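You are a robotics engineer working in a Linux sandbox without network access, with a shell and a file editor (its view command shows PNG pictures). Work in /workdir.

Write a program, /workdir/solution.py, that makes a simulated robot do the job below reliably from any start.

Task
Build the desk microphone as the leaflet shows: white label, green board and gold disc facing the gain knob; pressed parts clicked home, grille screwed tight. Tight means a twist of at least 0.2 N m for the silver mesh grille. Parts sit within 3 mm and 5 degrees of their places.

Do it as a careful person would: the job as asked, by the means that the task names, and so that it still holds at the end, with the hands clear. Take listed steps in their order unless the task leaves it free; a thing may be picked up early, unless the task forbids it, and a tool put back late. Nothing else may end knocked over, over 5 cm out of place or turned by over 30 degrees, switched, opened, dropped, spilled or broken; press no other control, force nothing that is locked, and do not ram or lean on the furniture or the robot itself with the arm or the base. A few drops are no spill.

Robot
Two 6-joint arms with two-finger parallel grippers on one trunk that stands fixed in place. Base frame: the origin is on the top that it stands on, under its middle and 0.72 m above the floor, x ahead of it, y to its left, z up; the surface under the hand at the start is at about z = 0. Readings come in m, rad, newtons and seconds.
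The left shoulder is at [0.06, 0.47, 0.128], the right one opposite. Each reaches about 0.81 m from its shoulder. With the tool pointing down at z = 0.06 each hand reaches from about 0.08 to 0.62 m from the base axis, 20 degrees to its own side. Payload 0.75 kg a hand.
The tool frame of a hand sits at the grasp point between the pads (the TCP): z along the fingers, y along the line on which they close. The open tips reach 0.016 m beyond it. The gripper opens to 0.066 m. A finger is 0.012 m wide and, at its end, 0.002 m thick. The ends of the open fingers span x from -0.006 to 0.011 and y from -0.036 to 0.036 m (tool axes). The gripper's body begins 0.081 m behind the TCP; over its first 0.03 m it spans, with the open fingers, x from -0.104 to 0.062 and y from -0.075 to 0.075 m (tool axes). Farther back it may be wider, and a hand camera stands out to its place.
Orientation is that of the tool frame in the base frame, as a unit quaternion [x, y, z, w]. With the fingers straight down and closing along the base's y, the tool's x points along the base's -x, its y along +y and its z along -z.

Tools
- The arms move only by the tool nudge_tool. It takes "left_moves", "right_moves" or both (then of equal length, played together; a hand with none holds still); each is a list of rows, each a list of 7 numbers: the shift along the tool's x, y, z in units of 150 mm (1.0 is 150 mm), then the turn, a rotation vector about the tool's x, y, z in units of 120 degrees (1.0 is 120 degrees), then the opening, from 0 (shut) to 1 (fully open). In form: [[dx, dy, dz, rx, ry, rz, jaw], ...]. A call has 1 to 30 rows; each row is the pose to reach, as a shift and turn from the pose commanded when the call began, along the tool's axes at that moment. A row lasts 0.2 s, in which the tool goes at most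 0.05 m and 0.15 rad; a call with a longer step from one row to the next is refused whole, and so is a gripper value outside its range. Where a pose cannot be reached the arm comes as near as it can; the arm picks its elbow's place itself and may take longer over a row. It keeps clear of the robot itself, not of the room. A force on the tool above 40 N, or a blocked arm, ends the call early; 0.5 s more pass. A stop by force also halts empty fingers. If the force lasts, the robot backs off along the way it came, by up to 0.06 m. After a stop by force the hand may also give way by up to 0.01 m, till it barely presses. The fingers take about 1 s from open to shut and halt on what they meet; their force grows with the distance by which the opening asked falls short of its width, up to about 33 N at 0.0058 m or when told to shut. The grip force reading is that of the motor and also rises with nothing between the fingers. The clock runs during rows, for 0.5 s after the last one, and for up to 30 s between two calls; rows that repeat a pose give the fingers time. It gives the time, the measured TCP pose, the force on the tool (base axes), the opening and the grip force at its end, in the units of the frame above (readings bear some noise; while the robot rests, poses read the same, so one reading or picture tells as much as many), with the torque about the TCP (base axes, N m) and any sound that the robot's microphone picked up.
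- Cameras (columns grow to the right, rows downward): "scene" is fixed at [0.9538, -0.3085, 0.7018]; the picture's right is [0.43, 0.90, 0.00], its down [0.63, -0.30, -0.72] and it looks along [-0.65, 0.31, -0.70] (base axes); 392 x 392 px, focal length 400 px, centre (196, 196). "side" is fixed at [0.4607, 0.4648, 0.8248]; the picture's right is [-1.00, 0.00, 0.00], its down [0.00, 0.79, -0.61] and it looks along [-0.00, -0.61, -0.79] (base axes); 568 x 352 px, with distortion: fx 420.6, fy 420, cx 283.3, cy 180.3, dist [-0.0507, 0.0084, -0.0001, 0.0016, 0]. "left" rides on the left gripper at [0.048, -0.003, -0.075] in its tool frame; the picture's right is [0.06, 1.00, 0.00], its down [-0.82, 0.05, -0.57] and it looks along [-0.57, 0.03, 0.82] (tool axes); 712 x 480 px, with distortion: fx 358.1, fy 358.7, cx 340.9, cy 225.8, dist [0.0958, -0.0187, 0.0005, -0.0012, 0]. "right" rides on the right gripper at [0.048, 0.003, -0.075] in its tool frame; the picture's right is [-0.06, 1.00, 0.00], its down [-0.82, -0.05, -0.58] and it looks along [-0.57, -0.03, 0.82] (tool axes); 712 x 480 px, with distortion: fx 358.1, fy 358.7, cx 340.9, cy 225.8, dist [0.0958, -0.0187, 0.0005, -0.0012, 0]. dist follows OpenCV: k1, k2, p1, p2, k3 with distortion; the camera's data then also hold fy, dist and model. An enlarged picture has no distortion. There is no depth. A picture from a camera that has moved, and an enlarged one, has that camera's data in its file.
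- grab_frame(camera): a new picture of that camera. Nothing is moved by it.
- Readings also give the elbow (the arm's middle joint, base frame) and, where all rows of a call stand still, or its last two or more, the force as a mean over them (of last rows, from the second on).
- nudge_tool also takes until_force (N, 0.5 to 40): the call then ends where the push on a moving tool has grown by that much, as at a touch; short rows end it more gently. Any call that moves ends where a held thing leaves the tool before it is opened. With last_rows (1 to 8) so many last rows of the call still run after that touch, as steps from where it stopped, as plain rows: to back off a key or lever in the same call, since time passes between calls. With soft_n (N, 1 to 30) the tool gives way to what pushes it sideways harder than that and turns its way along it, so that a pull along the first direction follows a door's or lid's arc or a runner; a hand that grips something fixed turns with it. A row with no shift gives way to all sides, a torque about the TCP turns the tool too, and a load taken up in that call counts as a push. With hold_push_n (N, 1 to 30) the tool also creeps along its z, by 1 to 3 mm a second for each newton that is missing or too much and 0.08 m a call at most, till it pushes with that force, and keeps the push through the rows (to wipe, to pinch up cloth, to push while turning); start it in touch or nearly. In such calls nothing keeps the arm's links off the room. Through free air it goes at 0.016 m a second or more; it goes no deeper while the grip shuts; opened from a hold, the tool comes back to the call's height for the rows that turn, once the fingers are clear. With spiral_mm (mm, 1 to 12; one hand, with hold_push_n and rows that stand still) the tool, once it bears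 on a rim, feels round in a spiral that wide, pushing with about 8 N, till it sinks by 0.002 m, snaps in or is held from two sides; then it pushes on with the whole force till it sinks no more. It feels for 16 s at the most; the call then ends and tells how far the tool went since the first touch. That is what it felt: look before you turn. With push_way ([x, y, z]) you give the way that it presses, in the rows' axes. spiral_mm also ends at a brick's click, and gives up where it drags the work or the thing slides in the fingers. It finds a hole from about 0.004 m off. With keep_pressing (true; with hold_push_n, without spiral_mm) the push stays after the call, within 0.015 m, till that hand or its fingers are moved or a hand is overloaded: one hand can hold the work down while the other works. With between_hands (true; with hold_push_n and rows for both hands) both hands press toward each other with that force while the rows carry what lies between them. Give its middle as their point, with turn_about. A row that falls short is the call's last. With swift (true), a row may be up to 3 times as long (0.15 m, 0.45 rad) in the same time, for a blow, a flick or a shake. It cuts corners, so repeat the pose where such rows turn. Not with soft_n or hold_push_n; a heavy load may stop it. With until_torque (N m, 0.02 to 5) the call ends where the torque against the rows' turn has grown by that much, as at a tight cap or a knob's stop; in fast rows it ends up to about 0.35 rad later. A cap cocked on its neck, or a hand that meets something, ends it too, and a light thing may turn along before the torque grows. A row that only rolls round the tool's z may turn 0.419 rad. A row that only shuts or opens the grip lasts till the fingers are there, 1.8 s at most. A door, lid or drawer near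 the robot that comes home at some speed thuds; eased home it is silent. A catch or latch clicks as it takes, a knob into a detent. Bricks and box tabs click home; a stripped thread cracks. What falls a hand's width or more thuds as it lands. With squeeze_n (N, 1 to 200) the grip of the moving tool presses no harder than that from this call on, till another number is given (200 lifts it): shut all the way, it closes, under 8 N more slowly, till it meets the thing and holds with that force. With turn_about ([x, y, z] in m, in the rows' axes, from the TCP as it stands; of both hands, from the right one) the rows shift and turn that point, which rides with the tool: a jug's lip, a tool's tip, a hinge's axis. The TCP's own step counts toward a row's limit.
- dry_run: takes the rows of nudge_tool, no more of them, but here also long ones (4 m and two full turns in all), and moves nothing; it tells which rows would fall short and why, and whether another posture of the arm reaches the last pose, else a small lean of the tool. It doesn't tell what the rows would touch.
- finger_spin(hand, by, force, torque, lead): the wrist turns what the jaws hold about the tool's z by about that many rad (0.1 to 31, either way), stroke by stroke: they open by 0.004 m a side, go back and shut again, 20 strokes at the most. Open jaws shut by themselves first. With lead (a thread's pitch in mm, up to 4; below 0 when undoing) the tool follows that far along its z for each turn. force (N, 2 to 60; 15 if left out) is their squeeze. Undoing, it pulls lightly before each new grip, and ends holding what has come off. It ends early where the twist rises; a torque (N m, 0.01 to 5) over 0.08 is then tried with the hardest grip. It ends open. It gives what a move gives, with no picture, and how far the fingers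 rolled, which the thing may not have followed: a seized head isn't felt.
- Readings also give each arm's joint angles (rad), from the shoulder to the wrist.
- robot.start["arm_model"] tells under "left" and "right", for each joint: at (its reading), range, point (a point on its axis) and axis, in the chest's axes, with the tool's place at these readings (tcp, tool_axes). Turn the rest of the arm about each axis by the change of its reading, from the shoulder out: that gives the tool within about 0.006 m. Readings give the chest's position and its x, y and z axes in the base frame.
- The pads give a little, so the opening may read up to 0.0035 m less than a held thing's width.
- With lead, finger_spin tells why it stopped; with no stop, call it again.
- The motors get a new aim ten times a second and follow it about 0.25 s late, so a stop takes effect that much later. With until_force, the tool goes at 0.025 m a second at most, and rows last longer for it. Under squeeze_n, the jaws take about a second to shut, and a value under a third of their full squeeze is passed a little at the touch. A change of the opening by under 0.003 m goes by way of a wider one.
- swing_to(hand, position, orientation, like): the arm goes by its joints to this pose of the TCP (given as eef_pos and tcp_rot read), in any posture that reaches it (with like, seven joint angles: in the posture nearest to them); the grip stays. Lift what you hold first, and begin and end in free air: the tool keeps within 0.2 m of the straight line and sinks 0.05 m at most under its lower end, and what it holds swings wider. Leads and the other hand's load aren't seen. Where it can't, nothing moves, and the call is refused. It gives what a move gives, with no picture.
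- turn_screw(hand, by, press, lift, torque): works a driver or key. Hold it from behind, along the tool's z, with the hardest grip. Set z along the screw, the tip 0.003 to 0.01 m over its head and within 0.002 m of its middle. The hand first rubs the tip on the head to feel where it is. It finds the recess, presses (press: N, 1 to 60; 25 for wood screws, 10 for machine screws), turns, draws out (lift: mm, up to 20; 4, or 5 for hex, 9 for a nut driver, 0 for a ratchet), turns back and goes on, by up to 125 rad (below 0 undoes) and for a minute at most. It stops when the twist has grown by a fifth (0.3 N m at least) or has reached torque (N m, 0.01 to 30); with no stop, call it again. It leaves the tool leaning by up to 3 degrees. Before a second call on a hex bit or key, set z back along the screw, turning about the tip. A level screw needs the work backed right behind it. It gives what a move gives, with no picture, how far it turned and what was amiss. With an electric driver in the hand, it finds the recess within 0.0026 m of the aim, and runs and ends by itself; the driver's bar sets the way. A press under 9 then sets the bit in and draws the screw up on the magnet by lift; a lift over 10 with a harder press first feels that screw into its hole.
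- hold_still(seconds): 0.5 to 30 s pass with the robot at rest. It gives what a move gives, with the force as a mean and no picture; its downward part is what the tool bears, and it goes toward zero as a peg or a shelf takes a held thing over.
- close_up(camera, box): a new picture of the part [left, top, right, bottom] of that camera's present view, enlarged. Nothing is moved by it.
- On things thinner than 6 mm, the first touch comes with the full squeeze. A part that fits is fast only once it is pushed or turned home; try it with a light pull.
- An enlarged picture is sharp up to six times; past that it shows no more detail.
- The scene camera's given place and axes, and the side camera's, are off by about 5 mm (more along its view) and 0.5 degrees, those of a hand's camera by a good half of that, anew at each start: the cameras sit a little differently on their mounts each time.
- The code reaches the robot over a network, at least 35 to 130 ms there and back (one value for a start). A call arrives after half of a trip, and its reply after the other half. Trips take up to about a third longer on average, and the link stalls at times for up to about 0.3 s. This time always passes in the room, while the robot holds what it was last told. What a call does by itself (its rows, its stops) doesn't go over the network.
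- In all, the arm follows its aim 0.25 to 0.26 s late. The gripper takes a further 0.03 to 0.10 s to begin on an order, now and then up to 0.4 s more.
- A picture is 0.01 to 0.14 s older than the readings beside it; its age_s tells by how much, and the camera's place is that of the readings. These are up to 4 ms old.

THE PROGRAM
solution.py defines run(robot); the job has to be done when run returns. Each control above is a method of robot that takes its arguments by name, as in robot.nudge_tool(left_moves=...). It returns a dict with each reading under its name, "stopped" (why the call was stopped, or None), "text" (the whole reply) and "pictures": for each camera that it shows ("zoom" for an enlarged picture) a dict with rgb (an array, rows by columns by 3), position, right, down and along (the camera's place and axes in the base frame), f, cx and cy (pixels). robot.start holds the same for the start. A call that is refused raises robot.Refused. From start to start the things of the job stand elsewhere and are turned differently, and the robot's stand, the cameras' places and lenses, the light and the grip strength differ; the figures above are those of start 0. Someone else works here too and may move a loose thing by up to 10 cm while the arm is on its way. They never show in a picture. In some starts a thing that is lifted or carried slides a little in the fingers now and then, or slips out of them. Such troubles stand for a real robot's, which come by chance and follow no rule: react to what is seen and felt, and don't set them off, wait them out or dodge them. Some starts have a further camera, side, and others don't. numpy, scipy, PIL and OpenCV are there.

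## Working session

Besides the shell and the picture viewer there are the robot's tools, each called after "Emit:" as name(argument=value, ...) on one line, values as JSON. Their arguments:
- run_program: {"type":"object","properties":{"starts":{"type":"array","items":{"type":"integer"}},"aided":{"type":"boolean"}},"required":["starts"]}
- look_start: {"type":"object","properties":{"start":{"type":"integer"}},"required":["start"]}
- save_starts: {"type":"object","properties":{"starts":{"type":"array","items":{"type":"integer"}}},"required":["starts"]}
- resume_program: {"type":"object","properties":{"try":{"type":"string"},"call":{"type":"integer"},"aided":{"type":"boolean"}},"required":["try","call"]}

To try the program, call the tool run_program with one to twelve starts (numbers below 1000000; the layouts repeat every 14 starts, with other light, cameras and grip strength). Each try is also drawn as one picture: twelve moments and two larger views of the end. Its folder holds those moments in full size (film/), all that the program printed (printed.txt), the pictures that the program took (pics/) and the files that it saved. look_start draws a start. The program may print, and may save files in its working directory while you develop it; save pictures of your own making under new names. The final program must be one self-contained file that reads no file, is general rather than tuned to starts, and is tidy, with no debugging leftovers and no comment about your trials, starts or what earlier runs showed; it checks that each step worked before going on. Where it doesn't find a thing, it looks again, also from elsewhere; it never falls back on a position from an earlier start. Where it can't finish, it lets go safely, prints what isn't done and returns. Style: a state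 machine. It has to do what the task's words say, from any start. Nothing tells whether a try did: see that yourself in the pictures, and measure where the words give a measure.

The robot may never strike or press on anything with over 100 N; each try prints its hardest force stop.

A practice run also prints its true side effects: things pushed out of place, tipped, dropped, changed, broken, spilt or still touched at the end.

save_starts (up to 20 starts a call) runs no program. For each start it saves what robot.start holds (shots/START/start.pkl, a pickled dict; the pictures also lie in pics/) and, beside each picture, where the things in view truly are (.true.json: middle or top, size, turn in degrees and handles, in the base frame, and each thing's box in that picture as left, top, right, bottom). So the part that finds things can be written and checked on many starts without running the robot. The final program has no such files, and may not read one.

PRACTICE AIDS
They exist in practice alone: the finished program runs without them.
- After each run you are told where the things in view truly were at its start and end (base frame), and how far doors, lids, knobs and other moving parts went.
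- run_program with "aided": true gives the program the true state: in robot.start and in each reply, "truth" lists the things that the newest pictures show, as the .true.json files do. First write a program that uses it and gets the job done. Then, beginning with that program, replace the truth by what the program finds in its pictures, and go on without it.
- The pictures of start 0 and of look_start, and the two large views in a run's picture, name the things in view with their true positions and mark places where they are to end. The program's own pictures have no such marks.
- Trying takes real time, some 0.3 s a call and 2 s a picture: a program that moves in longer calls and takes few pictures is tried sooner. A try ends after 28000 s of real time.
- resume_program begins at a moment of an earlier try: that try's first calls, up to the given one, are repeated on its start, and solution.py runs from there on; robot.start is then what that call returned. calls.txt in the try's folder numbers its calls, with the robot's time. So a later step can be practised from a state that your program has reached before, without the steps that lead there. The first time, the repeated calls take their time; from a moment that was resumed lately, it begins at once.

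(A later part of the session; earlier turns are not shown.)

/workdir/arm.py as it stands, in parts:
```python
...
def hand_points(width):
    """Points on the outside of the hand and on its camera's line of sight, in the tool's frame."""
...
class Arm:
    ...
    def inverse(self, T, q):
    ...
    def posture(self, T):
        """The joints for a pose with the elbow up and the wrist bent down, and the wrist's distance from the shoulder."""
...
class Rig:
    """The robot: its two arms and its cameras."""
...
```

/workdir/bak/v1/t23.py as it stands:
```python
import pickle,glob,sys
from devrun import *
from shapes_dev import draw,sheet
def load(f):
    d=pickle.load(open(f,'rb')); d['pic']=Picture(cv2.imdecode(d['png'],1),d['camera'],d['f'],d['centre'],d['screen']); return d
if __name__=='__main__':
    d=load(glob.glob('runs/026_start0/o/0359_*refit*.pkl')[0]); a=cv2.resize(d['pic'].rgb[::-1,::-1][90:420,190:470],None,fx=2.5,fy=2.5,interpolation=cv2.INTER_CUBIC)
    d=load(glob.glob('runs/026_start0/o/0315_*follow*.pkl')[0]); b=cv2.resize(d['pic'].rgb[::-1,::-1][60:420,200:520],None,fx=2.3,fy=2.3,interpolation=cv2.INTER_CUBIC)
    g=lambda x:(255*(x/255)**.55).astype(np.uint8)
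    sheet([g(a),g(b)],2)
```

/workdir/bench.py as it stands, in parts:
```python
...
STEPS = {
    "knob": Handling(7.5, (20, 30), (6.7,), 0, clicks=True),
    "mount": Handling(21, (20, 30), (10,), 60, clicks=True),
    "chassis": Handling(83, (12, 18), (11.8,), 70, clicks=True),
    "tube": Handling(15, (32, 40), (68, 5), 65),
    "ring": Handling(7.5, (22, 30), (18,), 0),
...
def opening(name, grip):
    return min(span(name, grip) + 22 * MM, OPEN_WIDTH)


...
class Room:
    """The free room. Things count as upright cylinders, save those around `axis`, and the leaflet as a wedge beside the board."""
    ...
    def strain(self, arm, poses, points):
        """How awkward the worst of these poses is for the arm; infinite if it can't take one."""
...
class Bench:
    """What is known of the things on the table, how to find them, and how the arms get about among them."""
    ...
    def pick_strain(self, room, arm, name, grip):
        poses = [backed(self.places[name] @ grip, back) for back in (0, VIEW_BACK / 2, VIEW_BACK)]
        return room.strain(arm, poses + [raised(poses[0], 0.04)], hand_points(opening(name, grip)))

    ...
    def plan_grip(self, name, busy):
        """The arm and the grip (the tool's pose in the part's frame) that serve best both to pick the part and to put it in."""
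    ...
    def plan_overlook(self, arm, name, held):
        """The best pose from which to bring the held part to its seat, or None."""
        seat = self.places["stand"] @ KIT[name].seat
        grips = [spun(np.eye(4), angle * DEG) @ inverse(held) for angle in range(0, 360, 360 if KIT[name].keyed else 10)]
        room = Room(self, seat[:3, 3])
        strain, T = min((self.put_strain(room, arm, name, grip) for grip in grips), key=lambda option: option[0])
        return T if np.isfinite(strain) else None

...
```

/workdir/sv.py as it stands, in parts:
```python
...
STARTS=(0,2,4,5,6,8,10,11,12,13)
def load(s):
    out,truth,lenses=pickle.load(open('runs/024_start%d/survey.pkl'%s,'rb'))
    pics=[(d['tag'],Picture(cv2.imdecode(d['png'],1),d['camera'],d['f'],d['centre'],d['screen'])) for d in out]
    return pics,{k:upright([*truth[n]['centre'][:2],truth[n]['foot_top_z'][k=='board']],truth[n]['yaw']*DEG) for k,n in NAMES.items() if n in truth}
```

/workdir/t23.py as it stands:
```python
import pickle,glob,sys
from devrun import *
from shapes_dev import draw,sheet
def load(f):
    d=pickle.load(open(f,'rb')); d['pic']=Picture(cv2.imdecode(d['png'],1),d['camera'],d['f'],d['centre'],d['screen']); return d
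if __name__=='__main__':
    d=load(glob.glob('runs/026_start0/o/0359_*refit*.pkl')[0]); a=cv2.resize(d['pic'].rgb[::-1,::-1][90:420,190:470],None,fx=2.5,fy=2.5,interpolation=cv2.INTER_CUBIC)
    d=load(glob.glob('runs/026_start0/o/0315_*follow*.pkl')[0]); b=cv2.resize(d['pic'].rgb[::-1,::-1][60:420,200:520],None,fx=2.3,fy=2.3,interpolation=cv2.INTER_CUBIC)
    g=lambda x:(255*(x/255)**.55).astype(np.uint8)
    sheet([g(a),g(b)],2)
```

```bash
cd /workdir && cat parts.py search.py devrun.py solution.py t17.py sv.py
```

```text
from vision import *


# ---------------------------------------------------------------- the kit

BOARD_TOP = 7 * MM
SHAFT = pose((0, -40 * MM, 0))
DISC = pose((0, 0, 24.7 * MM), turn((np.pi / 2, 0, 0)))


class Part:
    """A part of the kit, with its frame at the middle of its foot. A keyed part's last solid marks its front, toward -y."""

    def __init__(self, title, solids, seat, keyed=False):
        self.title, self.keyed = title, keyed
        self.body = placed(solids, np.eye(4))
        self.seat = pose(np.array(seat) * MM)
        points = corners(self.body)
        self.radius, self.height = np.hypot(points[:, 0], points[:, 1]).max(), points[:, 2].max()


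KIT = {
    "stand": Part("desk stand", [
        Lathe("black", [(0, 0), (64.6, 0), (66, 1.4), (66, 10.7), (65.3, 11.8), (35, 17), (0, 17)], smooth=True),
        rod("black", 9, 17, 50.1), peg("silver", 4.95, 50.1, 60, 1.2), rod("black", 2.9, 17, 24.6, SHAFT),
        Lathe("silver", [(2.9, 24.7), (0, 24.7)], SHAFT)], (0, 0, 0), keyed=True),
    "knob": Part("gain knob", [
        Lathe("orange", [(0, 0), (8.8, 0), (8.8, 12.3), (8.1, 13.7), (0, 13.7)], smooth=True),
        Lathe("silver", [(6.8, 14), (0, 14)])], (0, -40, 18)),
    "mount": Part("shock mount", [
        sleeve("black", 25.44, 29, 11.9, 31.8), rod("black", 15.65, 0, 19.6), peg("silver", 4.95, 19.6, 29.5, 1.1),
        Lathe("white", [(29.1, 15.5), (29.1, 27.6)], arc=30.5 * DEG)], (0, 0, 50), keyed=True),
    "chassis": Part("chassis", [
        rod("black", 23, 0, 22), Lathe("silver", [(20.2, 22), (20.2, 23), (18.55, 27), (0, 27)]),
        box("silver", (-17, 17), (-4, 4), (27, 78)), Lathe("silver", [(0, 78), (20.07, 78), (20.07, 86), (18.55, 90), (0, 90)]),
        peg("silver", 5, 90, 98, 1.3), box("green", (-14.2, 14.2), (-4.3, -3), (28, 77.5))], (0, 0, 70), keyed=True),
    "tube": Part("body tube", [sleeve("blue", 21.35, 23.05, 0, 50)], (0, 0, 92)),
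    "ring": Part("trim ring", [sleeve("gold", 21.3, 24, 0, 10)], (0, 0, 142)),
    "capsule": Part("capsule", [
        box("white", (-8.9, 8.9), (-8.9, 8.9), (0, 9.9)),
        Lathe("black", [(0, -4.9), (14.4, -4.9), (14.9, -4.4), (14.9, 4.4), (14.4, 4.9), (0, 4.9)], DISC, smooth=True),
        Lathe("gold", [(13.6, 5.3), (0, 5.3)], DISC)], (0, 0, 160), keyed=True),
    "grille": Part("mesh grille", [
        Lathe("mesh", [(0, 0), (23.5, 0), (23.5, 49.9)]), Lathe("silver", [(23.5, 49.9), (21.15, 56.2), (0, 56.2)])], (0, 0, 152.3)),
    "foam": Part("foam windscreen", [
        Lathe("red", [(0, 0), (28, 0), (29, 3), (29, 40), (27, 47), (21, 53), (11, 56), (0, 57)], smooth=True)], (0, 0, 162)),
}
from parts import *


# ---------------------------------------------------------------- finding things

# Mean and spread of brightness, redness and blueness, as logarithms of ratios to the board's wood.
COLOURS = {
    "wood": ((-0.08, 0, 0), (0.22, 0.04, 0.07)), "black": ((-1.1, -0.11, 0.22), (0.33, 0.08, 0.14)),
    "silver": ((-0.1, -0.12, 0.22), (0.35, 0.06, 0.08)), "orange": ((-0.3, 0.35, -0.25), (0.3, 0.12, 0.22)),
    "green": ((-0.9, -0.55, 0), (0.35, 0.2, 0.25)), "blue": ((-0.6, -0.45, 0.68), (0.4, 0.2, 0.17)),
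    "gold": ((-0.45, 0.14, -0.48), (0.35, 0.08, 0.22)), "red": ((-0.6, 0.85, 0.18), (0.35, 0.15, 0.14))}
HUES = {name: i for i, name in enumerate([*COLOURS, "mesh"])}
HUES["white"] = HUES["silver"]
BOARD_HALF = np.array([0.3, 0.15])
BOARD = placed([box("wood", (-300, 300), (-150, 150), (-7, 0))], np.eye(4))


def grid(xs, ys):
    return np.stack(np.meshgrid(xs, ys), -1).reshape(-1, 2)


def on_board(board, margin, spacing):
    """Evenly spaced points in the board's plane, up to `margin` beyond its edges."""
    flat = grid(*(np.arange(-half - margin, half + margin + 1e-6, spacing) for half in BOARD_HALF))
    return carry(board, np.c_[flat, np.zeros(len(flat))])


def find_board(picture):
    """The board is the rectangle of its size that is warmer in colour than what lies around it."""
    cell, xs, ys = 0.01, np.arange(-0.2, 1.0, 0.01), np.arange(-0.7, 0.7, 0.01)
    places = np.c_[grid(xs, ys), np.full(len(xs) * len(ys), BOARD_TOP)]
    pixels = picture.project(places).reshape(len(ys), len(xs), 2)
    rgb = sample(picture.smooth, pixels) + 8
    warmth = np.log(rgb[..., 0] / rgb[..., 2])
    valid = (picture.holds(pixels) & (rgb[..., 1] > 75) & (warmth < 0.9) & (warmth > -0.2)).astype(np.float32)
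    offsets, best = grid(*[np.arange(-37, 38) * cell] * 2), (-np.inf, None)
    for yaw in np.arange(0, np.pi, 3 * DEG):
        beyond = (abs(offsets @ turn(UP * yaw)[:2, :2]) - BOARD_HALF).max(1).reshape(75, 75)
        means = []
        for zone, least in ((beyond < 0, 0.6), ((beyond > 0) & (beyond < 0.035), 0.3)):
            total, share = (cv2.filter2D(image, -1, zone / zone.sum(), borderType=cv2.BORDER_CONSTANT) for image in (warmth * valid, valid))
            means.append(total / np.maximum(share, least) if least > 0.5 else (total + 0.01) / (share + 0.02))
        contrast = (means[0] - means[1]).ravel()
        best = max(best, (contrast.max(), upright(places[contrast.argmax()], yaw)), key=lambda pair: pair[0])
    fit = locate(picture, BOARD, best[1], doubt([8 * MM, 8 * MM, 0.1 * MM], [1e-3, 1e-3, 2 * DEG]))
    return upright([*fit.T[:2, 3], BOARD_TOP], yaw_of(fit.T)) if best[0] > 0.1 and fit.support > 0.2 else None


def wood_colour(picture, board):
    """The board's colour in this picture, or None if too little of it shows."""
    points = on_board(board, -0.03, 0.01)
    pixels = picture.project(points)
    shown = picture.holds(pixels) & (cast(picture.screen, picture.eye, points - picture.eye)[0] > 1)
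    if shown.sum() < 100:
        return None
    rgb = sample(picture.smooth, pixels[None, shown])[0] + 8
    warmth = np.log(rgb[:, 0] / rgb[:, 2])
    plain = (warmth > 0.2) & (warmth < 0.9) & (rgb[:, 1] > 75)
    return np.median(rgb[plain], axis=0) if plain.sum() > 60 else None


def hue_maps(picture, wood):
    """For each of HUES, how likely each pixel is to show it."""
    logs = np.log((picture.smooth + 8) / np.float32(wood))
    features = np.stack([logs.mean(2), logs[..., 0] - logs[..., 1], logs[..., 2] - logs[..., 1]], -1)
    odds = np.array([(1 + (((features - np.float32(mean)) / np.float32(spread)) ** 2).sum(2) / 6) ** -4.5 for mean, spread in COLOURS.values()])
    maps = odds / (odds.sum(0) + 0.002)
    return np.r_[maps, [maps[HUES["silver"]] + maps[HUES["black"]]]]


def silhouette(picture, body, T, size=48, span=1.3):
    """A square of pixels around the body, how far their rays go to meet it, and the number of the solid met (-1 for none)."""
    body = shifted(body, T)
    shown = picture.project(corners(body))
    middle, half = (shown.min(0) + shown.max(0)) / 2, span / 2 * np.ptp(shown, axis=0).max()
    pixels = middle + grid(*[np.linspace(-half, half, size)] * 2)
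    depth, solid = cast(body, picture.eye, picture.rays(pixels))
    return pixels, depth, np.where(np.isfinite(depth), solid, -1)


class Pattern:
    """Coloured points on a body's visible side, and points just around it that should differ from their neighbours."""

    def __init__(self, picture, body, T, count=80):
        pixels, depth, solid = silhouette(picture, body, T)
        inside = solid >= 0
        away, nearest = distance_transform_edt(~inside.reshape(48, 48), return_indices=True)
        nearest = (nearest[0] * 48 + nearest[1]).ravel()
        around = (away.ravel() > 1.5) & (away.ravel() < 4.5)
        hues = np.array([HUES[s.colour] for s, _ in body])[solid[nearest]]
        share = np.bincount(hues[inside], minlength=len(HUES))[hues] + 1.0
        rng = np.random.default_rng(0)
        chosen = np.concatenate([rng.choice(len(pixels), count, p=odds / odds.sum()) for odds in (inside / np.sqrt(share) + 1e-12, around + 1e-12)])
        self.offsets = picture.eye + picture.rays(pixels[chosen]) * np.minimum(depth[nearest][chosen, None], 9) - T[:3, 3]
        self.hues, inside = hues[chosen], inside[chosen]
        self.zones = np.array([inside & (self.hues == hue) for hue in np.unique(self.hues[inside])] + [~inside], np.float32).T

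    def match(self, picture, maps, places):
        """How well the picture's colours agree, from 0 to 1, with the body at each of the places."""
        pixels = picture.project(places[:, None] + self.offsets)
        shown = picture.holds(pixels, 0)
        u, v = np.where(shown[..., None], pixels.round(), 0).astype(int).transpose(2, 0, 1)
        likeness = (maps[self.hues, v, u] * shown) @ self.zones / np.maximum(shown @ self.zones, 1)
        inner = np.exp(np.log(likeness[:, :-1] + 0.01) @ self.zones[:, :-1].sum(0) / max(self.zones[:, :-1].sum(), 1))
        return inner * (1 - likeness[:, -1]) * np.clip(shown.mean(1) * 2 - 0.6, 0, 1)


def likely_places(picture, maps, body, rest, places, count=3):
    """The best matching of the places for a body that rests in the pose `rest`, as (match, pose) pairs."""
    places = places[picture.holds(picture.project(places + UP * 0.02), 0)]
    blocks, scores = np.floor(places[:, :2] / 0.12), np.zeros(len(places))
    for block in np.unique(blocks, axis=0):
        here = (blocks == block).all(1)
        scores[here] = Pattern(picture, body, pose(places[here].mean(0)) @ rest).match(picture, maps, places[here] + rest[:3, 3])
    found = []
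    while len(found) < count and len(places) and scores.max() > 0.06:
        best = scores.argmax()
        found.append((scores[best], pose(places[best]) @ rest))
        scores[np.linalg.norm(places - places[best], axis=1) < 0.02] = 0
    return found


def colour_match(picture, maps, body, T):
    return Pattern(picture, body, T, 200).match(picture, maps, T[None, :3, 3])[0]


def blank(picture, maps, body):
    """Wipes from the colour maps what the body covers."""
    mask = np.zeros(maps.shape[1:], np.uint8)
    for piece in body:
        outline = np.clip(picture.project(corners([piece])), -3000, 3000).round().astype(np.int32)
        cv2.fillConvexPoly(mask, cv2.convexHull(outline), 1)
    maps[:, mask > 0] = 0


def front_evidence(picture, maps, body, T):
    """Whether the body's front mark shows where it should (above 0), or is missing there (below 0)."""
    pixels, depth, _ = silhouette(picture, body[-1:], T, 30, 2.2)
    seen = (cast(shifted(body[:-1], T) + picture.screen, picture.eye, picture.rays(pixels))[0] > depth) & picture.holds(pixels)
    if not seen.any():
        return 0.0
    likeness = sample(maps[HUES[body[-1][0].colour]], pixels[None])[0]
    inner, outer = likeness[seen].mean(), likeness[np.isinf(depth)].mean()
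    return min(seen.mean() * 20, 1) * (inner * max(1 - 3 * outer, 0) - 0.15)


def facing(picture, maps, body, T, trust):
    """The turn of the body that the picture bears out best; that of T has a head start of `trust`."""
    cov, options = doubt(0.5 * MM, [0.3 * DEG, 0.3 * DEG, 4 * DEG]), []
    for step in range(24):
        turned = T @ upright((0, 0, 0), step * 15 * DEG)
        fit = refine([picture], body, turned, turned, cov, cov, 1)
        evidence = front_evidence(picture, maps, body, fit.T)
        options.append((fit.support + max(2 * evidence, 0.3 * evidence) + 0.2 * (step % 6 == 0) + trust * (step == 0), step, fit.T))
    return max(options)[2]
"""dev wrapper: logs states, fits and truth; pickles the job at each state for resuming"""
import job as J, bench as B, arm as A, pickle, sys, time, traceback, os, re
from job import *
from dev import NAMES, truthd
from shapes_dev import draw
np.set_printoptions(linewidth=200,suppress=True,precision=3)
U=np.array([MM,MM,MM,DEG,DEG,DEG])
def fmt(s): return ' '.join('%.1f'%v for v in s/U)
G=dict(n=0,truth={},k=0,t=0,job=None)
LOG=None
def log(*a): print(*a,file=LOG,flush=True)
class Spy:
    def __init__(s,robot): s.robot=robot; s.start=robot.start; s.Refused=robot.Refused; s.note(robot.start)
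    def note(s,r):
        for n,t in truthd(r.get('truth') or []).items():
            o=G['truth'].get(n); G['truth'][n]=t
            if o and 'tilt' in t and (np.linalg.norm(np.subtract(o['centre'],t['centre']))>.004 or abs(o['tilt']-t['tilt'])>3):
                j=G['job']
                if not(j and j.held and j.todo and NAMES[j.name]==n): log('      TRUTH',G['n'],n,o['centre'],'->',t['centre'],'yaw',o['yaw'],t['yaw'],'tilt',t['tilt'])
    def __getattr__(s,name):
        def f(**k):
            r=getattr(s.robot,name)(**k); G['n']+=1; s.note(r); G['t']=r.get('time_s',G['t'])
            if 'left_eef_pos' in r:
                w=' | '.join(l for l in r['text'].split('\n') if not re.match(r'(left|right|chest|time)[_ ]',l))
                if w.strip() or r['stopped']: log('      SAID',G['n'],w[:300])
            return r
        return f
real_locate=J.locate
def spy_locate(pic,body,T,cov,*a):
    f=real_locate(pic,body,T,cov,*a); who=sys._getframe(1).f_code.co_name; G['k']+=1
    log('    %d %s s%.2f n%d d %s'%(G['n'],who,f.support,f.count,fmt(step_between(T,f.T))))
    if G.get('dump',1):
        cv2.imwrite('o/%04d_%d_%s.jpg'%(G['n'],G['k'],who),draw(pic,[(body,f.T,(0,255,0))])[::-1,::-1,::-1],[1,88])
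        pickle.dump(dict(png=cv2.imencode('.jpg',pic.rgb,[1,97])[1],camera=pic.camera,f=pic.f,centre=pic.centre,screen=pic.screen,body=body,T=T,cov=cov,fit=f.T),open('o/%04d_%d_%s.pkl'%(G['n'],G['k'],who),'wb'))
    return f
J.locate=B.locate=A.locate=spy_locate
real_measure=Job.measure
def measure(s):
    g=real_measure(s); M=inverse(s.seat.T)@s.arm.tool@s.held.T; rel=step_between(np.eye(4),M)
    if not s.part.keyed: rel[3:]=np.cross(UP,M[:3,2])
    t=G['truth'].get(NAMES[s.name]); st=G['truth'].get(NAMES['stand']); tr=''
    if t and st: tr='true z %.0f xy %s tilt %s'%((t['foot_top_z'][0]-.007-s.part.seat[2,3])/MM,(carry(inverse(upright(st['centre'],st['yaw']*DEG)),t['centre'])-s.part.seat[:3,3])[:2].__truediv__(MM).round(0),t['tilt'])
    log('  REL',fmt(rel),'c%d'%s.catches,'F',s.arm.force.round(0),'w',s.arm.width,tr); return g
Job.measure=measure
def wrap_state(name):
    f=getattr(Job,name)
    def g(s):
        if sys._getframe(1).f_code.co_name=='run':
            log('%d t%.0f STATE %s %s %s'%(G['n'],G['t'],name,s.todo[:1],s.arm and s.arm.side)); r=s.rig.robot; s.rig.robot=None
            if name in('choose','carry','align','screw','turn','grasp','recover','inspect','press'): pickle.dump((s,name,{k:v for k,v in G.items() if k!='job'}),open('st/%04d.pkl'%G['n'],'wb'))
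            s.rig.robot=r
        try: return f(s)
        except Exception as e: log('  SETBACK',e); raise
    g.__name__=name; setattr(Job,name,g)
for n in 'search choose approach grasp carry align enter press release inspect regrip screw turn advance recover give_up finish'.split(): wrap_state(n)
def run(robot,resume=None):
    global LOG
    LOG=open('log.txt','w'); os.makedirs('o',exist_ok=True); os.makedirs('st',exist_ok=True); t0=time.time()
    if resume:
        job,state,g=pickle.load(open('/workdir/runs/'+resume,'rb')); G.update(g); job.rig.robot=Spy(robot)
    else:
        job,state=Job(Spy(robot)),'search'
        job.rig.lenses={c:dict(p,rgb=np.zeros(p['rgb'].shape[:2],np.bool_)) for c,p in job.rig.lenses.items()}
    G['job']=job
    try: job.run(getattr(job,state))
    except Exception: log(traceback.format_exc()); print(traceback.format_exc()[-600:])
    print('calls',G['n'],'sim %.0f real %.0f'%(G['t'],time.time()-t0))
import sys; sys.path.insert(0,'/workdir')
import devrun
def run(robot): devrun.run(robot)
from sv import *
from bench import *
import time
class R: pass
for s in STARTS:
    r=R(); r.start=pickle.load(open('shots/%d/start.pkl'%s,'rb')); rig=Rig(r); b=Bench(rig); pics,T=load(s); b.board=T.pop('board'); b.places=T; busy=None; row=[]; t0=time.time()
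    for k in STEPS:
        try: arm,grip=b.plan_grip(k,busy)
        except Setback as e: row.append(k+' FAIL'); continue
        G=T[k]@grip; p=b.pick_strain(Room(b,T[k][:3,3]),arm,k,grip); del b.places[k]; goal=b.plan_goal(arm,k,inverse(grip)); u=b.put_strain(Room(b,(T['stand']@KIT[k].seat)[:3,3]),arm,k,goal)
        q0,r0=arm.posture(G); q1,r1=arm.posture(goal); busy=arm; b.seats[k]=KIT[k].seat
        row.append('%-4s %s t%2.0f %4.1f(%.2f %4.0f %3.0f) %4.1f(%.2f %4.0f %3.0f)'%(k[:4],arm.side[0],np.degrees(np.arccos(-G[2,2])),p,r0,*np.degrees(q0[3:5]),u,r1,*np.degrees(q1[3:5])))
    print(s,'%.0f s'%(time.time()-t0)); 
    if s in(0,8,6,13):
        for i in range(0,8,2): print('   ',' | '.join(row[i:i+2]))
    else: print('   ',' '.join(x[:12]+x[12:15] for x in row))
from xp import *
from shapes_dev import sheet
STARTS=(0,2,4,5,6,8,10,11,12,13)
def load(s):
    out,truth,lenses=pickle.load(open('runs/024_start%d/survey.pkl'%s,'rb'))
    pics=[(d['tag'],Picture(cv2.imdecode(d['png'],1),d['camera'],d['f'],d['centre'],d['screen'])) for d in out]
    return pics,{k:upright([*truth[n]['centre'][:2],truth[n]['foot_top_z'][k=='board']],truth[n]['yaw']*DEG) for k,n in NAMES.items() if n in truth}
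```

```bash
cd /workdir && cat > t17.py <<'EOF'
from sv import *
from bench import *
import time
class R: pass
for s in STARTS:
    r=R(); r.start=pickle.load(open('shots/%d/start.pkl'%s,'rb')); rig=Rig(r); b=Bench(rig); pics,T=load(s); b.board=T.pop('board'); b.places=T; busy=None; row=[]; t0=time.time()
    for k in STEPS:
        try: arm,grip=b.plan_grip(k,busy)
        except Setback as e: row.append(k+' FAIL'); b.seats[k]=KIT[k].seat; del b.places[k]; continue
        G=T[k]@grip; p=b.pick_strain(Room(b,T[k][:3,3]),arm,k,grip); del b.places[k]; ov=b.plan_overlook(arm,k,inverse(grip))
        if ov is None: row.append(k+' NOOV'); continue
        u=Room(b,(T['stand']@KIT[k].seat)[:3,3]).strain(arm,[ov],hand_points(opening(k,grip)))
        q0,r0=arm.posture(G); q1,r1=arm.posture(ov); busy=arm; b.seats[k]=KIT[k].seat
        row.append('%-4s %s t%2.0f %4.1f(%.2f %4.0f %3.0f) %4.1f(%.2f %4.0f %3.0f)'%(k[:4],arm.side[0],np.degrees(np.arccos(-G[2,2])),p,r0,*np.degrees(q0[3:5]),u,r1,*np.degrees(q1[3:5])))
    print(s,'%.0f s'%(time.time()-t0)); 
    if s in(0,8,6,13):
        for i in range(0,8,2): print('   ',' | '.join(row[i:i+2]))
    else: print('   ',' '.join(x[:12]+x[12:15] for x in row))
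EOF
time python3 t17.py
```

```text
0 3 s
    knob r t20  2.0(0.52   -2  48)  1.4(0.53   21  75) | moun r t20  0.0(0.43   -7  38)  0.0(0.42  -11  51)
    chas r t18  0.0(0.47    4  54)  0.0(0.47   -4  67) | tube r t32  0.5(0.50   19  36)  0.0(0.42   -9  51)
    ring l t30  0.2(0.49   29  75)  0.2(0.54    2  61) | caps r t15  0.0(0.48   -8  52)  0.0(0.51   -2  77)
    gril r t32  0.2(0.48   34  44)  0.0(0.46   -4  58) | foam l t40  0.1(0.47  -25  90)  0.0(0.54   -4  55)
2 3 s
    knob r t20  1.9 moun r t20  0.0 chas r t18  0.0 tube r t32  0.6 ring l t30  0.2 caps r t15  0.0 gril r t32  0.3 foam l t40  0.1
4 3 s
    knob r t20  2.0 moun r t20  0.0 chas r t18  0.0 tube r t32  0.6 ring r t22  3.8 caps r t15  0.0 gril r t32  0.3 foam r t32  1.5
5 3 s
    knob r t20  1.6 moun r t20  0.0 chas r t18  0.0 tube r t32  0.2 ring l t30  0.2 caps r t25  0.2 gril r t32  0.4 foam l t40  0.1
6 4 s
    knob r t20  0.0(0.45    4  78)  0.1(0.50   21  67) | moun l t20  0.0(0.51    4  48)  0.0(0.44    9  52)
    chas r t18  0.0(0.32   -9  46)  0.0(0.51   -3  71) | tube r t32  0.0(0.39   -8  82)  0.0(0.45    3  51)
    ring r t30  1.1(0.55   17  47)  0.0(0.46    0  53) | caps l t25  0.9(0.41   -2  30)  0.0(0.50  -10  67)
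    gril l t32  0.2(0.50   33  74)  0.0(0.48   -4  59) | foam l t32  0.2(0.50   27  39)  0.0(0.49   -4  61)
8 3 s
    knob r t20  2.0(0.52   -2  48)  1.5(0.53   21  75) | moun r t20  0.0(0.43   -8  39)  0.0(0.42  -12  52)
    chas r t18  0.0(0.47    4  54)  0.0(0.47   -5  68) | tube r t32  0.4(0.51   25  40)  0.0(0.43  -11  51)
    ring l t30  0.2(0.50   28  78)  0.2(0.54   -3  62) | caps r t25  0.1(0.46  -19  40)  0.0(0.47   -5  64)
    gril r t32  0.3(0.50   34  51)  0.0(0.47   -5  58) | foam l t40  0.1(0.47   24  91)  0.0(0.53    2  54)
10 3 s
    knob r t20  0.0 moun l t20  0.0 chas r t18  0.0 tube r t32  0.0 ring r t30  1.6 caps l t15  0.0 gril l t32  0.2 foam l t32  0.4
11 3 s
    knob r t20  1.4 moun r t20  0.0 chas r t18  0.0 tube r t32  0.5 ring l t30  0.2 caps r t25  0.1 gril r t32  0.3 foam l t40  0.1
12 3 s
    knob r t20  1.0 moun r t20  0.0 chas r t18  0.0 tube r t32  0.3 ring l t30  0.2 caps r t25  0.3 gril r t32  0.4 foam l t40  0.1
13 4 s
    knob r t20  0.0(0.43    6  76)  0.1(0.50   21  72) | moun r t30  0.4(0.36   39  51)  0.2(0.45   32  72)
    chas r t18  0.0(0.29   -2  44)  0.0(0.48    2  68) | tube r t32  0.0(0.37   -9  79)  0.0(0.43   -9  51)
    ring r t30  0.3(0.54   20  45)  0.0(0.44    3  52) | caps l t25  1.0(0.40  -10  30)  0.0(0.51  -14  70)
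    gril l t32  0.2(0.47   35  68)  0.0(0.48    2  59) | foam l t32  0.3(0.48  -29  38)  0.0(0.49    3  60)
real	0m34.452s
user	0m34.297s
sys	0m0.200s
```

```bash
cd /workdir && ls runs | tail -3
```

```text
026_start0
027_start0
028_start0
```

Emit:
run_program(starts=[0,13], aided=true)

```text
start 0: the program ran to its end; ended at 545 s after 432 calls; force stops 0; side effects: none; picture: runs/029_start0/film.png
truly, at the start (base frame, m): microphone desk stand middle [0.36, -0.074, 0.037], turned 136.0 degrees; blue body tube middle [0.584, -0.18, 0.032], turned 136.0 degrees; gold trim ring middle [0.315, 0.081, 0.012], turned 136.0 degrees; red foam windscreen middle [0.247, 0.148, 0.036], turned 136.0 degrees; orange gain knob middle [0.509, -0.107, 0.014], turned 136.0 degrees; black shock mount middle [0.446, -0.186, 0.023], turned 136.0 degrees; microphone chassis middle [0.514, -0.252, 0.056], turned 136.0 degrees; gold microphone capsule middle [0.246, 0.01, 0.027], turned 136.0 degrees; silver mesh grille middle [0.178, 0.076, 0.036], turned 136.0 degrees; leaflet middle [0.2, -0.284, 0.133], turned 129.0 degrees; microphone kit board middle [0.388, -0.045, 0.004], turned 136.0 degrees
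truly, at the end (base frame, m): microphone desk stand middle [0.36, -0.074, 0.037], turned 136.0 degrees; blue body tube middle [0.36, -0.074, 0.124], turned 164.0 degrees; gold trim ring middle [0.36, -0.074, 0.154], turned -138.0 degrees; red foam windscreen middle [0.247, 0.148, 0.036], turned 136.0 degrees; orange gain knob middle [0.388, -0.045, 0.032], turned -130.0 degrees; black shock mount middle [0.36, -0.074, 0.073], turned 136.0 degrees; microphone chassis middle [0.36, -0.074, 0.126], turned 136.0 degrees; gold microphone capsule middle [0.36, -0.074, 0.187], turned 134.0 degrees; silver mesh grille middle [0.28, -0.187, 0.029], turned -33.0 degrees; leaflet middle [0.199, -0.285, 0.133], turned 129.0 degrees; orange t-shirt middle [0.573, -0.514, 0.028], its own corners (two of the hem, then the upper outer ends) [[0.684, -0.469, 0.002], [0.53, -0.476, 0.001], [0.558, -0.475, 0.017], [0.657, -0.544, 0.001]], the middle of its top edge [0.509, -0.546, 0.006], 21% lying open
The gain knob is 1.2 mm beside and 1.5 mm above its place, and leans 1.2 degrees.
The gain knob is in place.
Setback: the right arm was stopped on its way
The shock mount is 0.3 mm beside and 0.9 mm above its place, and leans 0.1 degrees.
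The shock mount is in place.
The chassis is 0.1 mm beside and 0.4 mm above its place, and leans 0.3 degrees.
The chassis is in place.
The body tube is 0.4 mm beside and -0.3 mm above its place, and leans 0.6 degrees.
The body tube is in place.
The trim ring is 0.3 mm beside and 0.2 mm above its place, and leans 0.1 degrees.
The trim ring is in place.
The capsule is 0.6 mm beside and -0.2 mm above its place, and leans 0.4 degrees.
The capsule is in place.
Setback: the camera doesn't see how the mesh grille sits in the fingers
Setback: the camera doesn't see how the mesh grille sits in the fingers
Setback: the right arm was stopped on its way
Setback: the desk stand isn't where it was
Setback: the desk stand isn't where it was
Setback: the desk stand isn't where it was
Setback: the desk stand isn't where it was
Setback: the desk stand isn't where it was
Setback: the desk stand isn't where it was
Not done: mesh grille, foam windscreen
calls 432 sim 545 real 1223

start 13: the program ran to its end; ended at 744 s after 475 calls; force stops 0; side effects: dm ring on the floor; picture: runs/029_start13/film.png
truly, at the start (base frame, m): microphone desk stand middle [0.274, -0.014, 0.037], turned 48.0 degrees; blue body tube middle [0.174, -0.241, 0.032], turned 48.0 degrees; gold trim ring middle [0.427, 0.035, 0.012], turned 48.0 degrees; red foam windscreen middle [0.492, 0.105, 0.036], turned 48.0 degrees; orange gain knob middle [0.245, -0.164, 0.014], turned 48.0 degrees; black shock mount middle [0.165, -0.104, 0.023], turned 48.0 degrees; microphone chassis middle [0.101, -0.174, 0.056], turned 48.0 degrees; gold microphone capsule middle [0.354, 0.103, 0.027], turned 48.0 degrees; silver mesh grille middle [0.418, 0.173, 0.036], turned 48.0 degrees;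 leaflet middle [0.154, 0.234, 0.133], turned 47.0 degrees; microphone kit board middle [0.303, -0.041, 0.004], turned 48.0 degrees; folded purple t-shirt middle [0.502, 0.461, 0.031], turned 46.0 degrees; folded purple t-shirt middle [0.503, 0.453, 0.01], turned 44.0 degrees
truly, at the end (base frame, m): microphone desk stand middle [0.274, -0.019, 0.037], turned 44.0 degrees; blue body tube middle [0.274, -0.019, 0.124], turned -128.0 degrees; gold trim ring middle [0.349, -0.472, -0.715], turned 125.0 degrees; red foam windscreen middle [0.274, -0.019, 0.198], turned 44.0 degrees; orange gain knob middle [0.302, -0.047, 0.032], turned -25.0 degrees; black shock mount middle [0.274, -0.019, 0.073], turned 44.0 degrees; microphone chassis middle [0.274, -0.019, 0.126], turned 44.0 degrees; gold microphone capsule middle [0.274, -0.019, 0.187], turned 44.0 degrees; silver mesh grille middle [0.274, -0.019, 0.188], turned -55.0 degrees; folded purple t-shirt middle [0.502, 0.461, 0.031], turned 46.0 degrees; teal t-shirt middle [0.341, 0.633, 0.028], its own corners (two of the hem, then the upper outer ends) [[0.296, 0.744, 0.002], [0.303, 0.589, 0.001], [0.302, 0.618, 0.017], [0.371, 0.717, 0.001]], the middle of its top edge [0.374, 0.568, 0.006], 21% lying open; folded purple t-shirt middle [0.503, 0.453, 0.01], turned 44.0 degrees; leaflet middle [0.154, 0.234, 0.133], turned 47.0 degrees
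The gain knob is 1.4 mm beside and 1.1 mm above its place, and leans 1.6 degrees.
The gain knob is in place.
The shock mount is 0.4 mm beside and 0.9 mm above its place, and leans 0.2 degrees.
The shock mount is in place.
The chassis is 0.1 mm beside and 0.3 mm above its place, and leans 0.2 degrees.
The chassis is in place.
Setback: the camera has lost the body tube
Setback: the body tube has shifted
The body tube is 0.4 mm beside and -0.2 mm above its place, and leans 0.2 degrees.
The body tube is in place.
The trim ring is 0.2 mm beside and -9.5 mm above its place, and leans 0.7 degrees.
The trim ring is in place.
The capsule is 0.2 mm beside and 1.0 mm above its place, and leans 1.0 degrees.
The capsule is in place.
The mesh grille is 0.2 mm beside and 2.1 mm above its place, and leans 0.9 degrees.
The twist reads 0.47 N m.
The mesh grille is 0.4 mm beside and -1.2 mm above its place, and leans 0.8 degrees.
The mesh grille is in place.
The foam windscreen is 1.0 mm beside and 0.1 mm above its place, and leans 0.5 degrees.
The foam windscreen is in place.
The microphone is built.
calls 475 sim 744 real 1644
```

```bash
cd /workdir && grep -n "STATE\|SETBACK\|TRUTH\|SAID" runs/029_start0/log.txt | cut -c1-260 | tail -90
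```

```text
144:171 t214 STATE choose ['tube'] right
145:171 t214 STATE approach ['tube'] right
147:173 t219 STATE grasp ['tube'] right
153:182 t229 STATE carry ['tube'] right
159:187 t239 STATE align ['tube'] right
169:199 t250 STATE enter ['tube'] right
173:201 t253 STATE align ['tube'] right
186:209 t264 STATE enter ['tube'] right
193:213 t269 STATE press ['tube'] right
197:215 t271 STATE release ['tube'] right
198:218 t278 STATE inspect ['tube'] right
202:221 t280 STATE advance ['tube'] right
203:221 t280 STATE choose ['ring'] right
206:225 t291 STATE approach ['ring'] left
208:227 t296 STATE grasp ['ring'] left
210:      TRUTH 230 folded purple t-shirt [-0.099, 0.149, 0.01] -> [-0.107, 0.149, 0.031] yaw 134.0 136.0 tilt 0
215:237 t307 STATE carry ['ring'] left
221:243 t318 STATE align ['ring'] left
228:248 t324 STATE enter ['ring'] left
232:250 t327 STATE align ['ring'] left
236:252 t329 STATE enter ['ring'] left
240:254 t333 STATE press ['ring'] left
250:260 t340 STATE release ['ring'] left
251:263 t346 STATE inspect ['ring'] left
255:266 t349 STATE advance ['ring'] left
256:266 t349 STATE choose ['capsule'] left
257:267 t355 STATE approach ['capsule'] right
258:      TRUTH 268 folded purple t-shirt [-0.107, 0.149, 0.031] -> [-0.099, 0.149, 0.01] yaw 136.0 134.0 tilt 0
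259:      TRUTH 269 folded purple t-shirt [-0.099, 0.149, 0.01] -> [-0.107, 0.149, 0.031] yaw 134.0 136.0 tilt 0
261:270 t362 STATE grasp ['capsule'] right
267:283 t376 STATE carry ['capsule'] right
274:288 t384 STATE align ['capsule'] right
281:296 t392 STATE enter ['capsule'] right
285:298 t395 STATE align ['capsule'] right
289:300 t397 STATE enter ['capsule'] right
296:304 t403 STATE press ['capsule'] right
297:      SAID 305 heard: snap
301:306 t406 STATE release ['capsule'] right
302:309 t412 STATE inspect ['capsule'] right
306:312 t414 STATE advance ['capsule'] right
307:312 t414 STATE choose ['grille'] right
308:312 t414 STATE approach ['grille'] right
310:314 t421 STATE grasp ['grille'] right
316:325 t434 STATE carry ['grille'] right
319:  SETBACK the camera doesn't see how the mesh grille sits in the fingers
320:327 t440 STATE recover ['grille'] right
321:328 t442 STATE choose ['grille'] right
322:328 t442 STATE carry ['grille'] right
325:  SETBACK the camera doesn't see how the mesh grille sits in the fingers
326:330 t444 STATE recover ['grille'] right
327:331 t447 STATE choose ['grille'] right
328:331 t447 STATE carry ['grille'] right
332:      SAID 335 heard: thud | stopped in row 12 (right hand): the held thing left the tool; the commanded pose is now the measured one
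333:  SETBACK the right arm was stopped on its way
334:335 t453 STATE recover ['grille'] right
335:335 t453 STATE release ['grille'] right
336:338 t459 STATE inspect ['grille'] right
339:  SETBACK the desk stand isn't where it was
340:341 t461 STATE recover ['grille'] right
341:341 t461 STATE choose ['grille'] right
342:341 t461 STATE search ['grille'] right
344:356 t466 STATE choose ['grille'] right
345:356 t466 STATE inspect ['grille'] right
348:  SETBACK the desk stand isn't where it was
349:359 t477 STATE recover ['grille'] right
350:359 t477 STATE choose ['grille'] right
351:359 t477 STATE search ['grille'] right
353:374 t482 STATE choose ['grille'] right
354:374 t482 STATE inspect ['grille'] right
357:  SETBACK the desk stand isn't where it was
358:377 t492 STATE recover ['grille'] right
359:377 t492 STATE choose ['grille'] right
360:377 t492 STATE search ['grille'] right
362:392 t497 STATE choose ['grille'] right
363:392 t497 STATE inspect ['grille'] right
366:  SETBACK the desk stand isn't where it was
367:395 t508 STATE recover ['grille'] right
368:395 t508 STATE choose ['grille'] right
369:395 t508 STATE search ['grille'] right
371:410 t513 STATE choose ['grille'] right
372:410 t513 STATE inspect ['grille'] right
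375:  SETBACK the desk stand isn't where it was
376:413 t524 STATE recover ['grille'] right
377:413 t524 STATE choose ['grille'] right
378:413 t524 STATE search ['grille'] right
380:428 t529 STATE choose ['grille'] right
381:428 t529 STATE inspect ['grille'] right
384:  SETBACK the desk stand isn't where it was
385:431 t540 STATE give_up ['grille'] right
386:431 t540 STATE finish ['grille'] right
```

View /workdir/runs/029_start0/film.png

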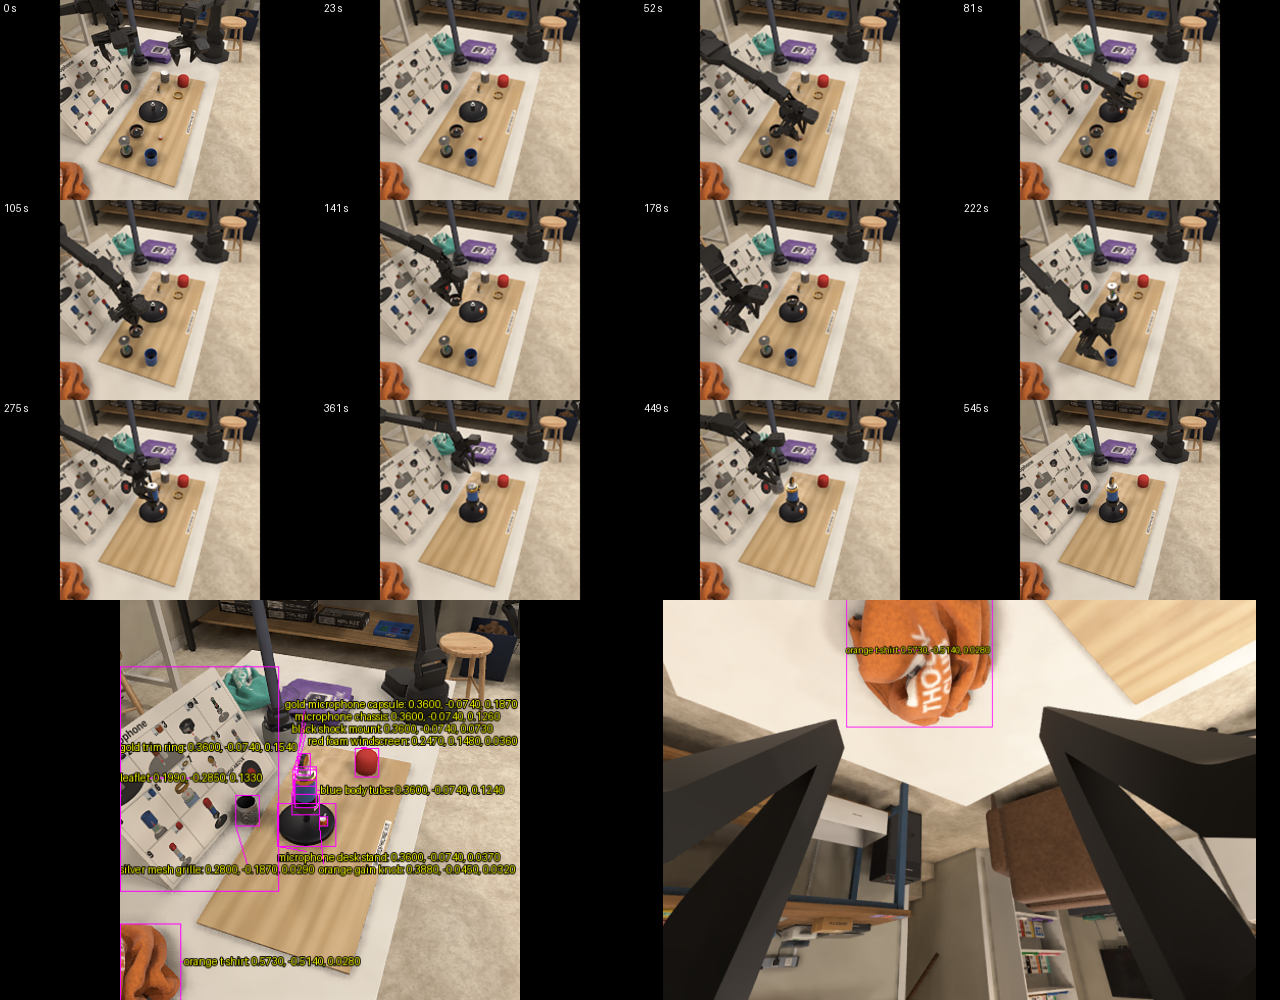

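```bash
cd /workdir && sed -n 307,340p runs/029_start0/log.txt | cut -c1-220; echo ------; grep -n "STATE choose\|SETBACK\|TRUTH\|SAID" runs/029_start13/log.txt | grep -v t-shirt | cut -c1-260; echo; grep -n "SETBACK\|TRUTH\|SAID" runs/029_start0/log.txt | grep -v t-shirt | cut -c1-260 | head -12
```

```text
312 t414 STATE choose ['grille'] right
312 t414 STATE approach ['grille'] right
    314 discover s0.53 n408 d -3.3 0.3 -2.6 0.2 0.0 0.1
314 t421 STATE grasp ['grille'] right
    316 follow_up s0.49 n502 d 0.2 -0.6 0.0 0.0 -0.0 -0.0
    318 follow_up s0.49 n503 d 0.1 -0.4 -0.0 -0.0 0.0 0.0
    322 follow_up s0.53 n478 d -0.1 0.2 0.3 0.1 -0.0 -0.0
    325 refit_held s0.55 n469 d 0.8 -0.2 0.1 0.1 0.0 0.0
    325 refit_held s0.55 n470 d 0.8 -0.2 0.1 0.1 0.0 0.0
325 t434 STATE carry ['grille'] right
    327 refit_held s0.14 n472 d 0.4 -1.4 -0.9 -0.6 -0.4 0.0
    327 refit_held s0.18 n474 d 0.4 -2.8 -0.8 -3.5 -2.1 0.2
  SETBACK the camera doesn't see how the mesh grille sits in the fingers
327 t440 STATE recover ['grille'] right
328 t442 STATE choose ['grille'] right
328 t442 STATE carry ['grille'] right
    330 refit_held s0.14 n450 d -1.9 -0.1 -2.0 -1.4 0.1 -0.0
    330 refit_held s0.16 n464 d 0.8 -2.0 -2.2 -3.6 -1.3 0.0
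  SETBACK the camera doesn't see how the mesh grille sits in the fingers
330 t444 STATE recover ['grille'] right
331 t447 STATE choose ['grille'] right
331 t447 STATE carry ['grille'] right
    333 refit_held s0.15 n455 d -2.0 -0.2 -1.5 -1.0 1.2 -0.0
    333 refit_held s0.16 n467 d 0.7 -2.1 -1.9 -2.8 -1.0 0.0
    334 discover s0.42 n403 d 1.3 0.1 2.7 -0.7 -0.6 -0.6
      SAID 335 heard: thud | stopped in row 12 (right hand): the held thing left the tool; the commanded pose is now the measured one
  SETBACK the right arm was stopped on its way
335 t453 STATE recover ['grille'] right
335 t453 STATE release ['grille'] right
338 t459 STATE inspect ['grille'] right
    340 discover s0.24 n450 d -1.7 2.5 -0.4 0.2 0.1 0.1
    341 discover s0.24 n346 d -1.6 2.6 -0.7 0.2 0.1 -0.2
  SETBACK the desk stand isn't where it was
341 t461 STATE recover ['grille'] right
------
11:24 t10 STATE choose ['knob'] None
53:      SAID 68 heard: snap
64:75 t97 STATE choose ['mount'] right
120:      SAID 127 heard: snap
130:134 t173 STATE choose ['chassis'] right
160:      SAID 163 heard: snap
170:170 t224 STATE choose ['tube'] right
174:      TRUTH 174 blue body tube [0.174, -0.242, 0.032] -> [0.228, -0.268, 0.033] yaw 48.0 39.0 tilt 1
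176:  SETBACK the camera has lost the body tube
178:176 t238 STATE choose ['tube'] right
182:  SETBACK the body tube has shifted
183:179 t241 STATE choose ['tube'] right
239:225 t317 STATE choose ['ring'] right
280:      TRUTH 264 gold trim ring [0.273, -0.016, 0.154] -> [0.267, -0.033, 0.18] yaw 34.0 33.0 tilt 2
282:      TRUTH 265 gold trim ring [0.267, -0.033, 0.18] -> [0.241, -0.093, 0.209] yaw 33.0 34.0 tilt 2
287:267 t374 STATE choose ['capsule'] right
288:      TRUTH 268 gold trim ring [0.241, -0.093, 0.209] -> [0.36, -0.474, 0.336] yaw 34.0 -34.0 tilt 7
318:      SAID 298 heard: snap
328:305 t427 STATE choose ['grille'] left
376:      TRUTH 354 gold trim ring [0.36, -0.474, 0.336] -> [0.349, -0.472, -0.715] yaw -34.0 125.0 tilt 180
377:      SAID 354 heard: thud, thud
383:      SAID 397 stopped in row 30 (right hand): the torque grew by the amount asked; the commanded pose is now the measured one
389:419 t662 STATE choose ['foam'] right
441:474 t738 STATE choose [] left

44:      SAID 62 heard: snap
61:      SAID 80 stopped in row 7 (right hand): the held thing left the tool; the commanded pose is now the measured one
62:  SETBACK the right arm was stopped on its way
100:      SAID 134 heard: snap
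134:      SAID 164 heard: snap
297:      SAID 305 heard: snap
319:  SETBACK the camera doesn't see how the mesh grille sits in the fingers
325:  SETBACK the camera doesn't see how the mesh grille sits in the fingers
332:      SAID 335 heard: thud | stopped in row 12 (right hand): the held thing left the tool; the commanded pose is now the measured one
333:  SETBACK the right arm was stopped on its way
339:  SETBACK the desk stand isn't where it was
348:  SETBACK the desk stand isn't where it was
```

```bash
cd /workdir && ls runs/029_start0/o | awk -F_ '$1>=314 && $1<=341' | grep jpg; cat mont.py t25.py
```

```text
0314_181_discover.jpg
0316_182_follow_up.jpg
0318_183_follow_up.jpg
0322_184_follow_up.jpg
0325_185_refit_held.jpg
0325_186_refit_held.jpg
0327_187_refit_held.jpg
0327_188_refit_held.jpg
0330_189_refit_held.jpg
0330_190_refit_held.jpg
0333_191_refit_held.jpg
0333_192_refit_held.jpg
0334_193_discover.jpg
0340_194_discover.jpg
0341_195_discover.jpg
import sys, glob
from PIL import Image, ImageDraw
def mont(fs, cols, out='pics/m.png', scale=1.0, label=True):
    ims=[Image.open(f).convert('RGB') for f in fs]
    w=int(max(i.width for i in ims)*scale); h=int(max(i.height for i in ims)*scale)
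    W=Image.new('RGB',(w*cols,h*((len(ims)+cols-1)//cols)))
    for i,im in enumerate(ims):
        im=im.resize((int(im.width*scale),int(im.height*scale)),Image.LANCZOS)
        if label: ImageDraw.Draw(im).text((3,3),fs[i].split('/')[-1],fill=(255,0,255))
        W.paste(im,(w*(i%cols),h*(i//cols)))
    W.save(out)
if __name__=='__main__':
    mont(sys.argv[3:], int(sys.argv[1]), scale=float(sys.argv[2]))
from t23 import *
g=lambda x:(255*(x/255)**.55).astype(np.uint8)
ims=[]
for pat in sys.argv[1:]:
    d=load(glob.glob('runs/%s*.pkl'%pat)[0]); p=d['pic']; p.rgb=g(p.rgb)
    ims.append(draw(p,[(d['body'],d['fit'],(0,255,0))])[::-1,::-1])
sheet(ims,2)
```

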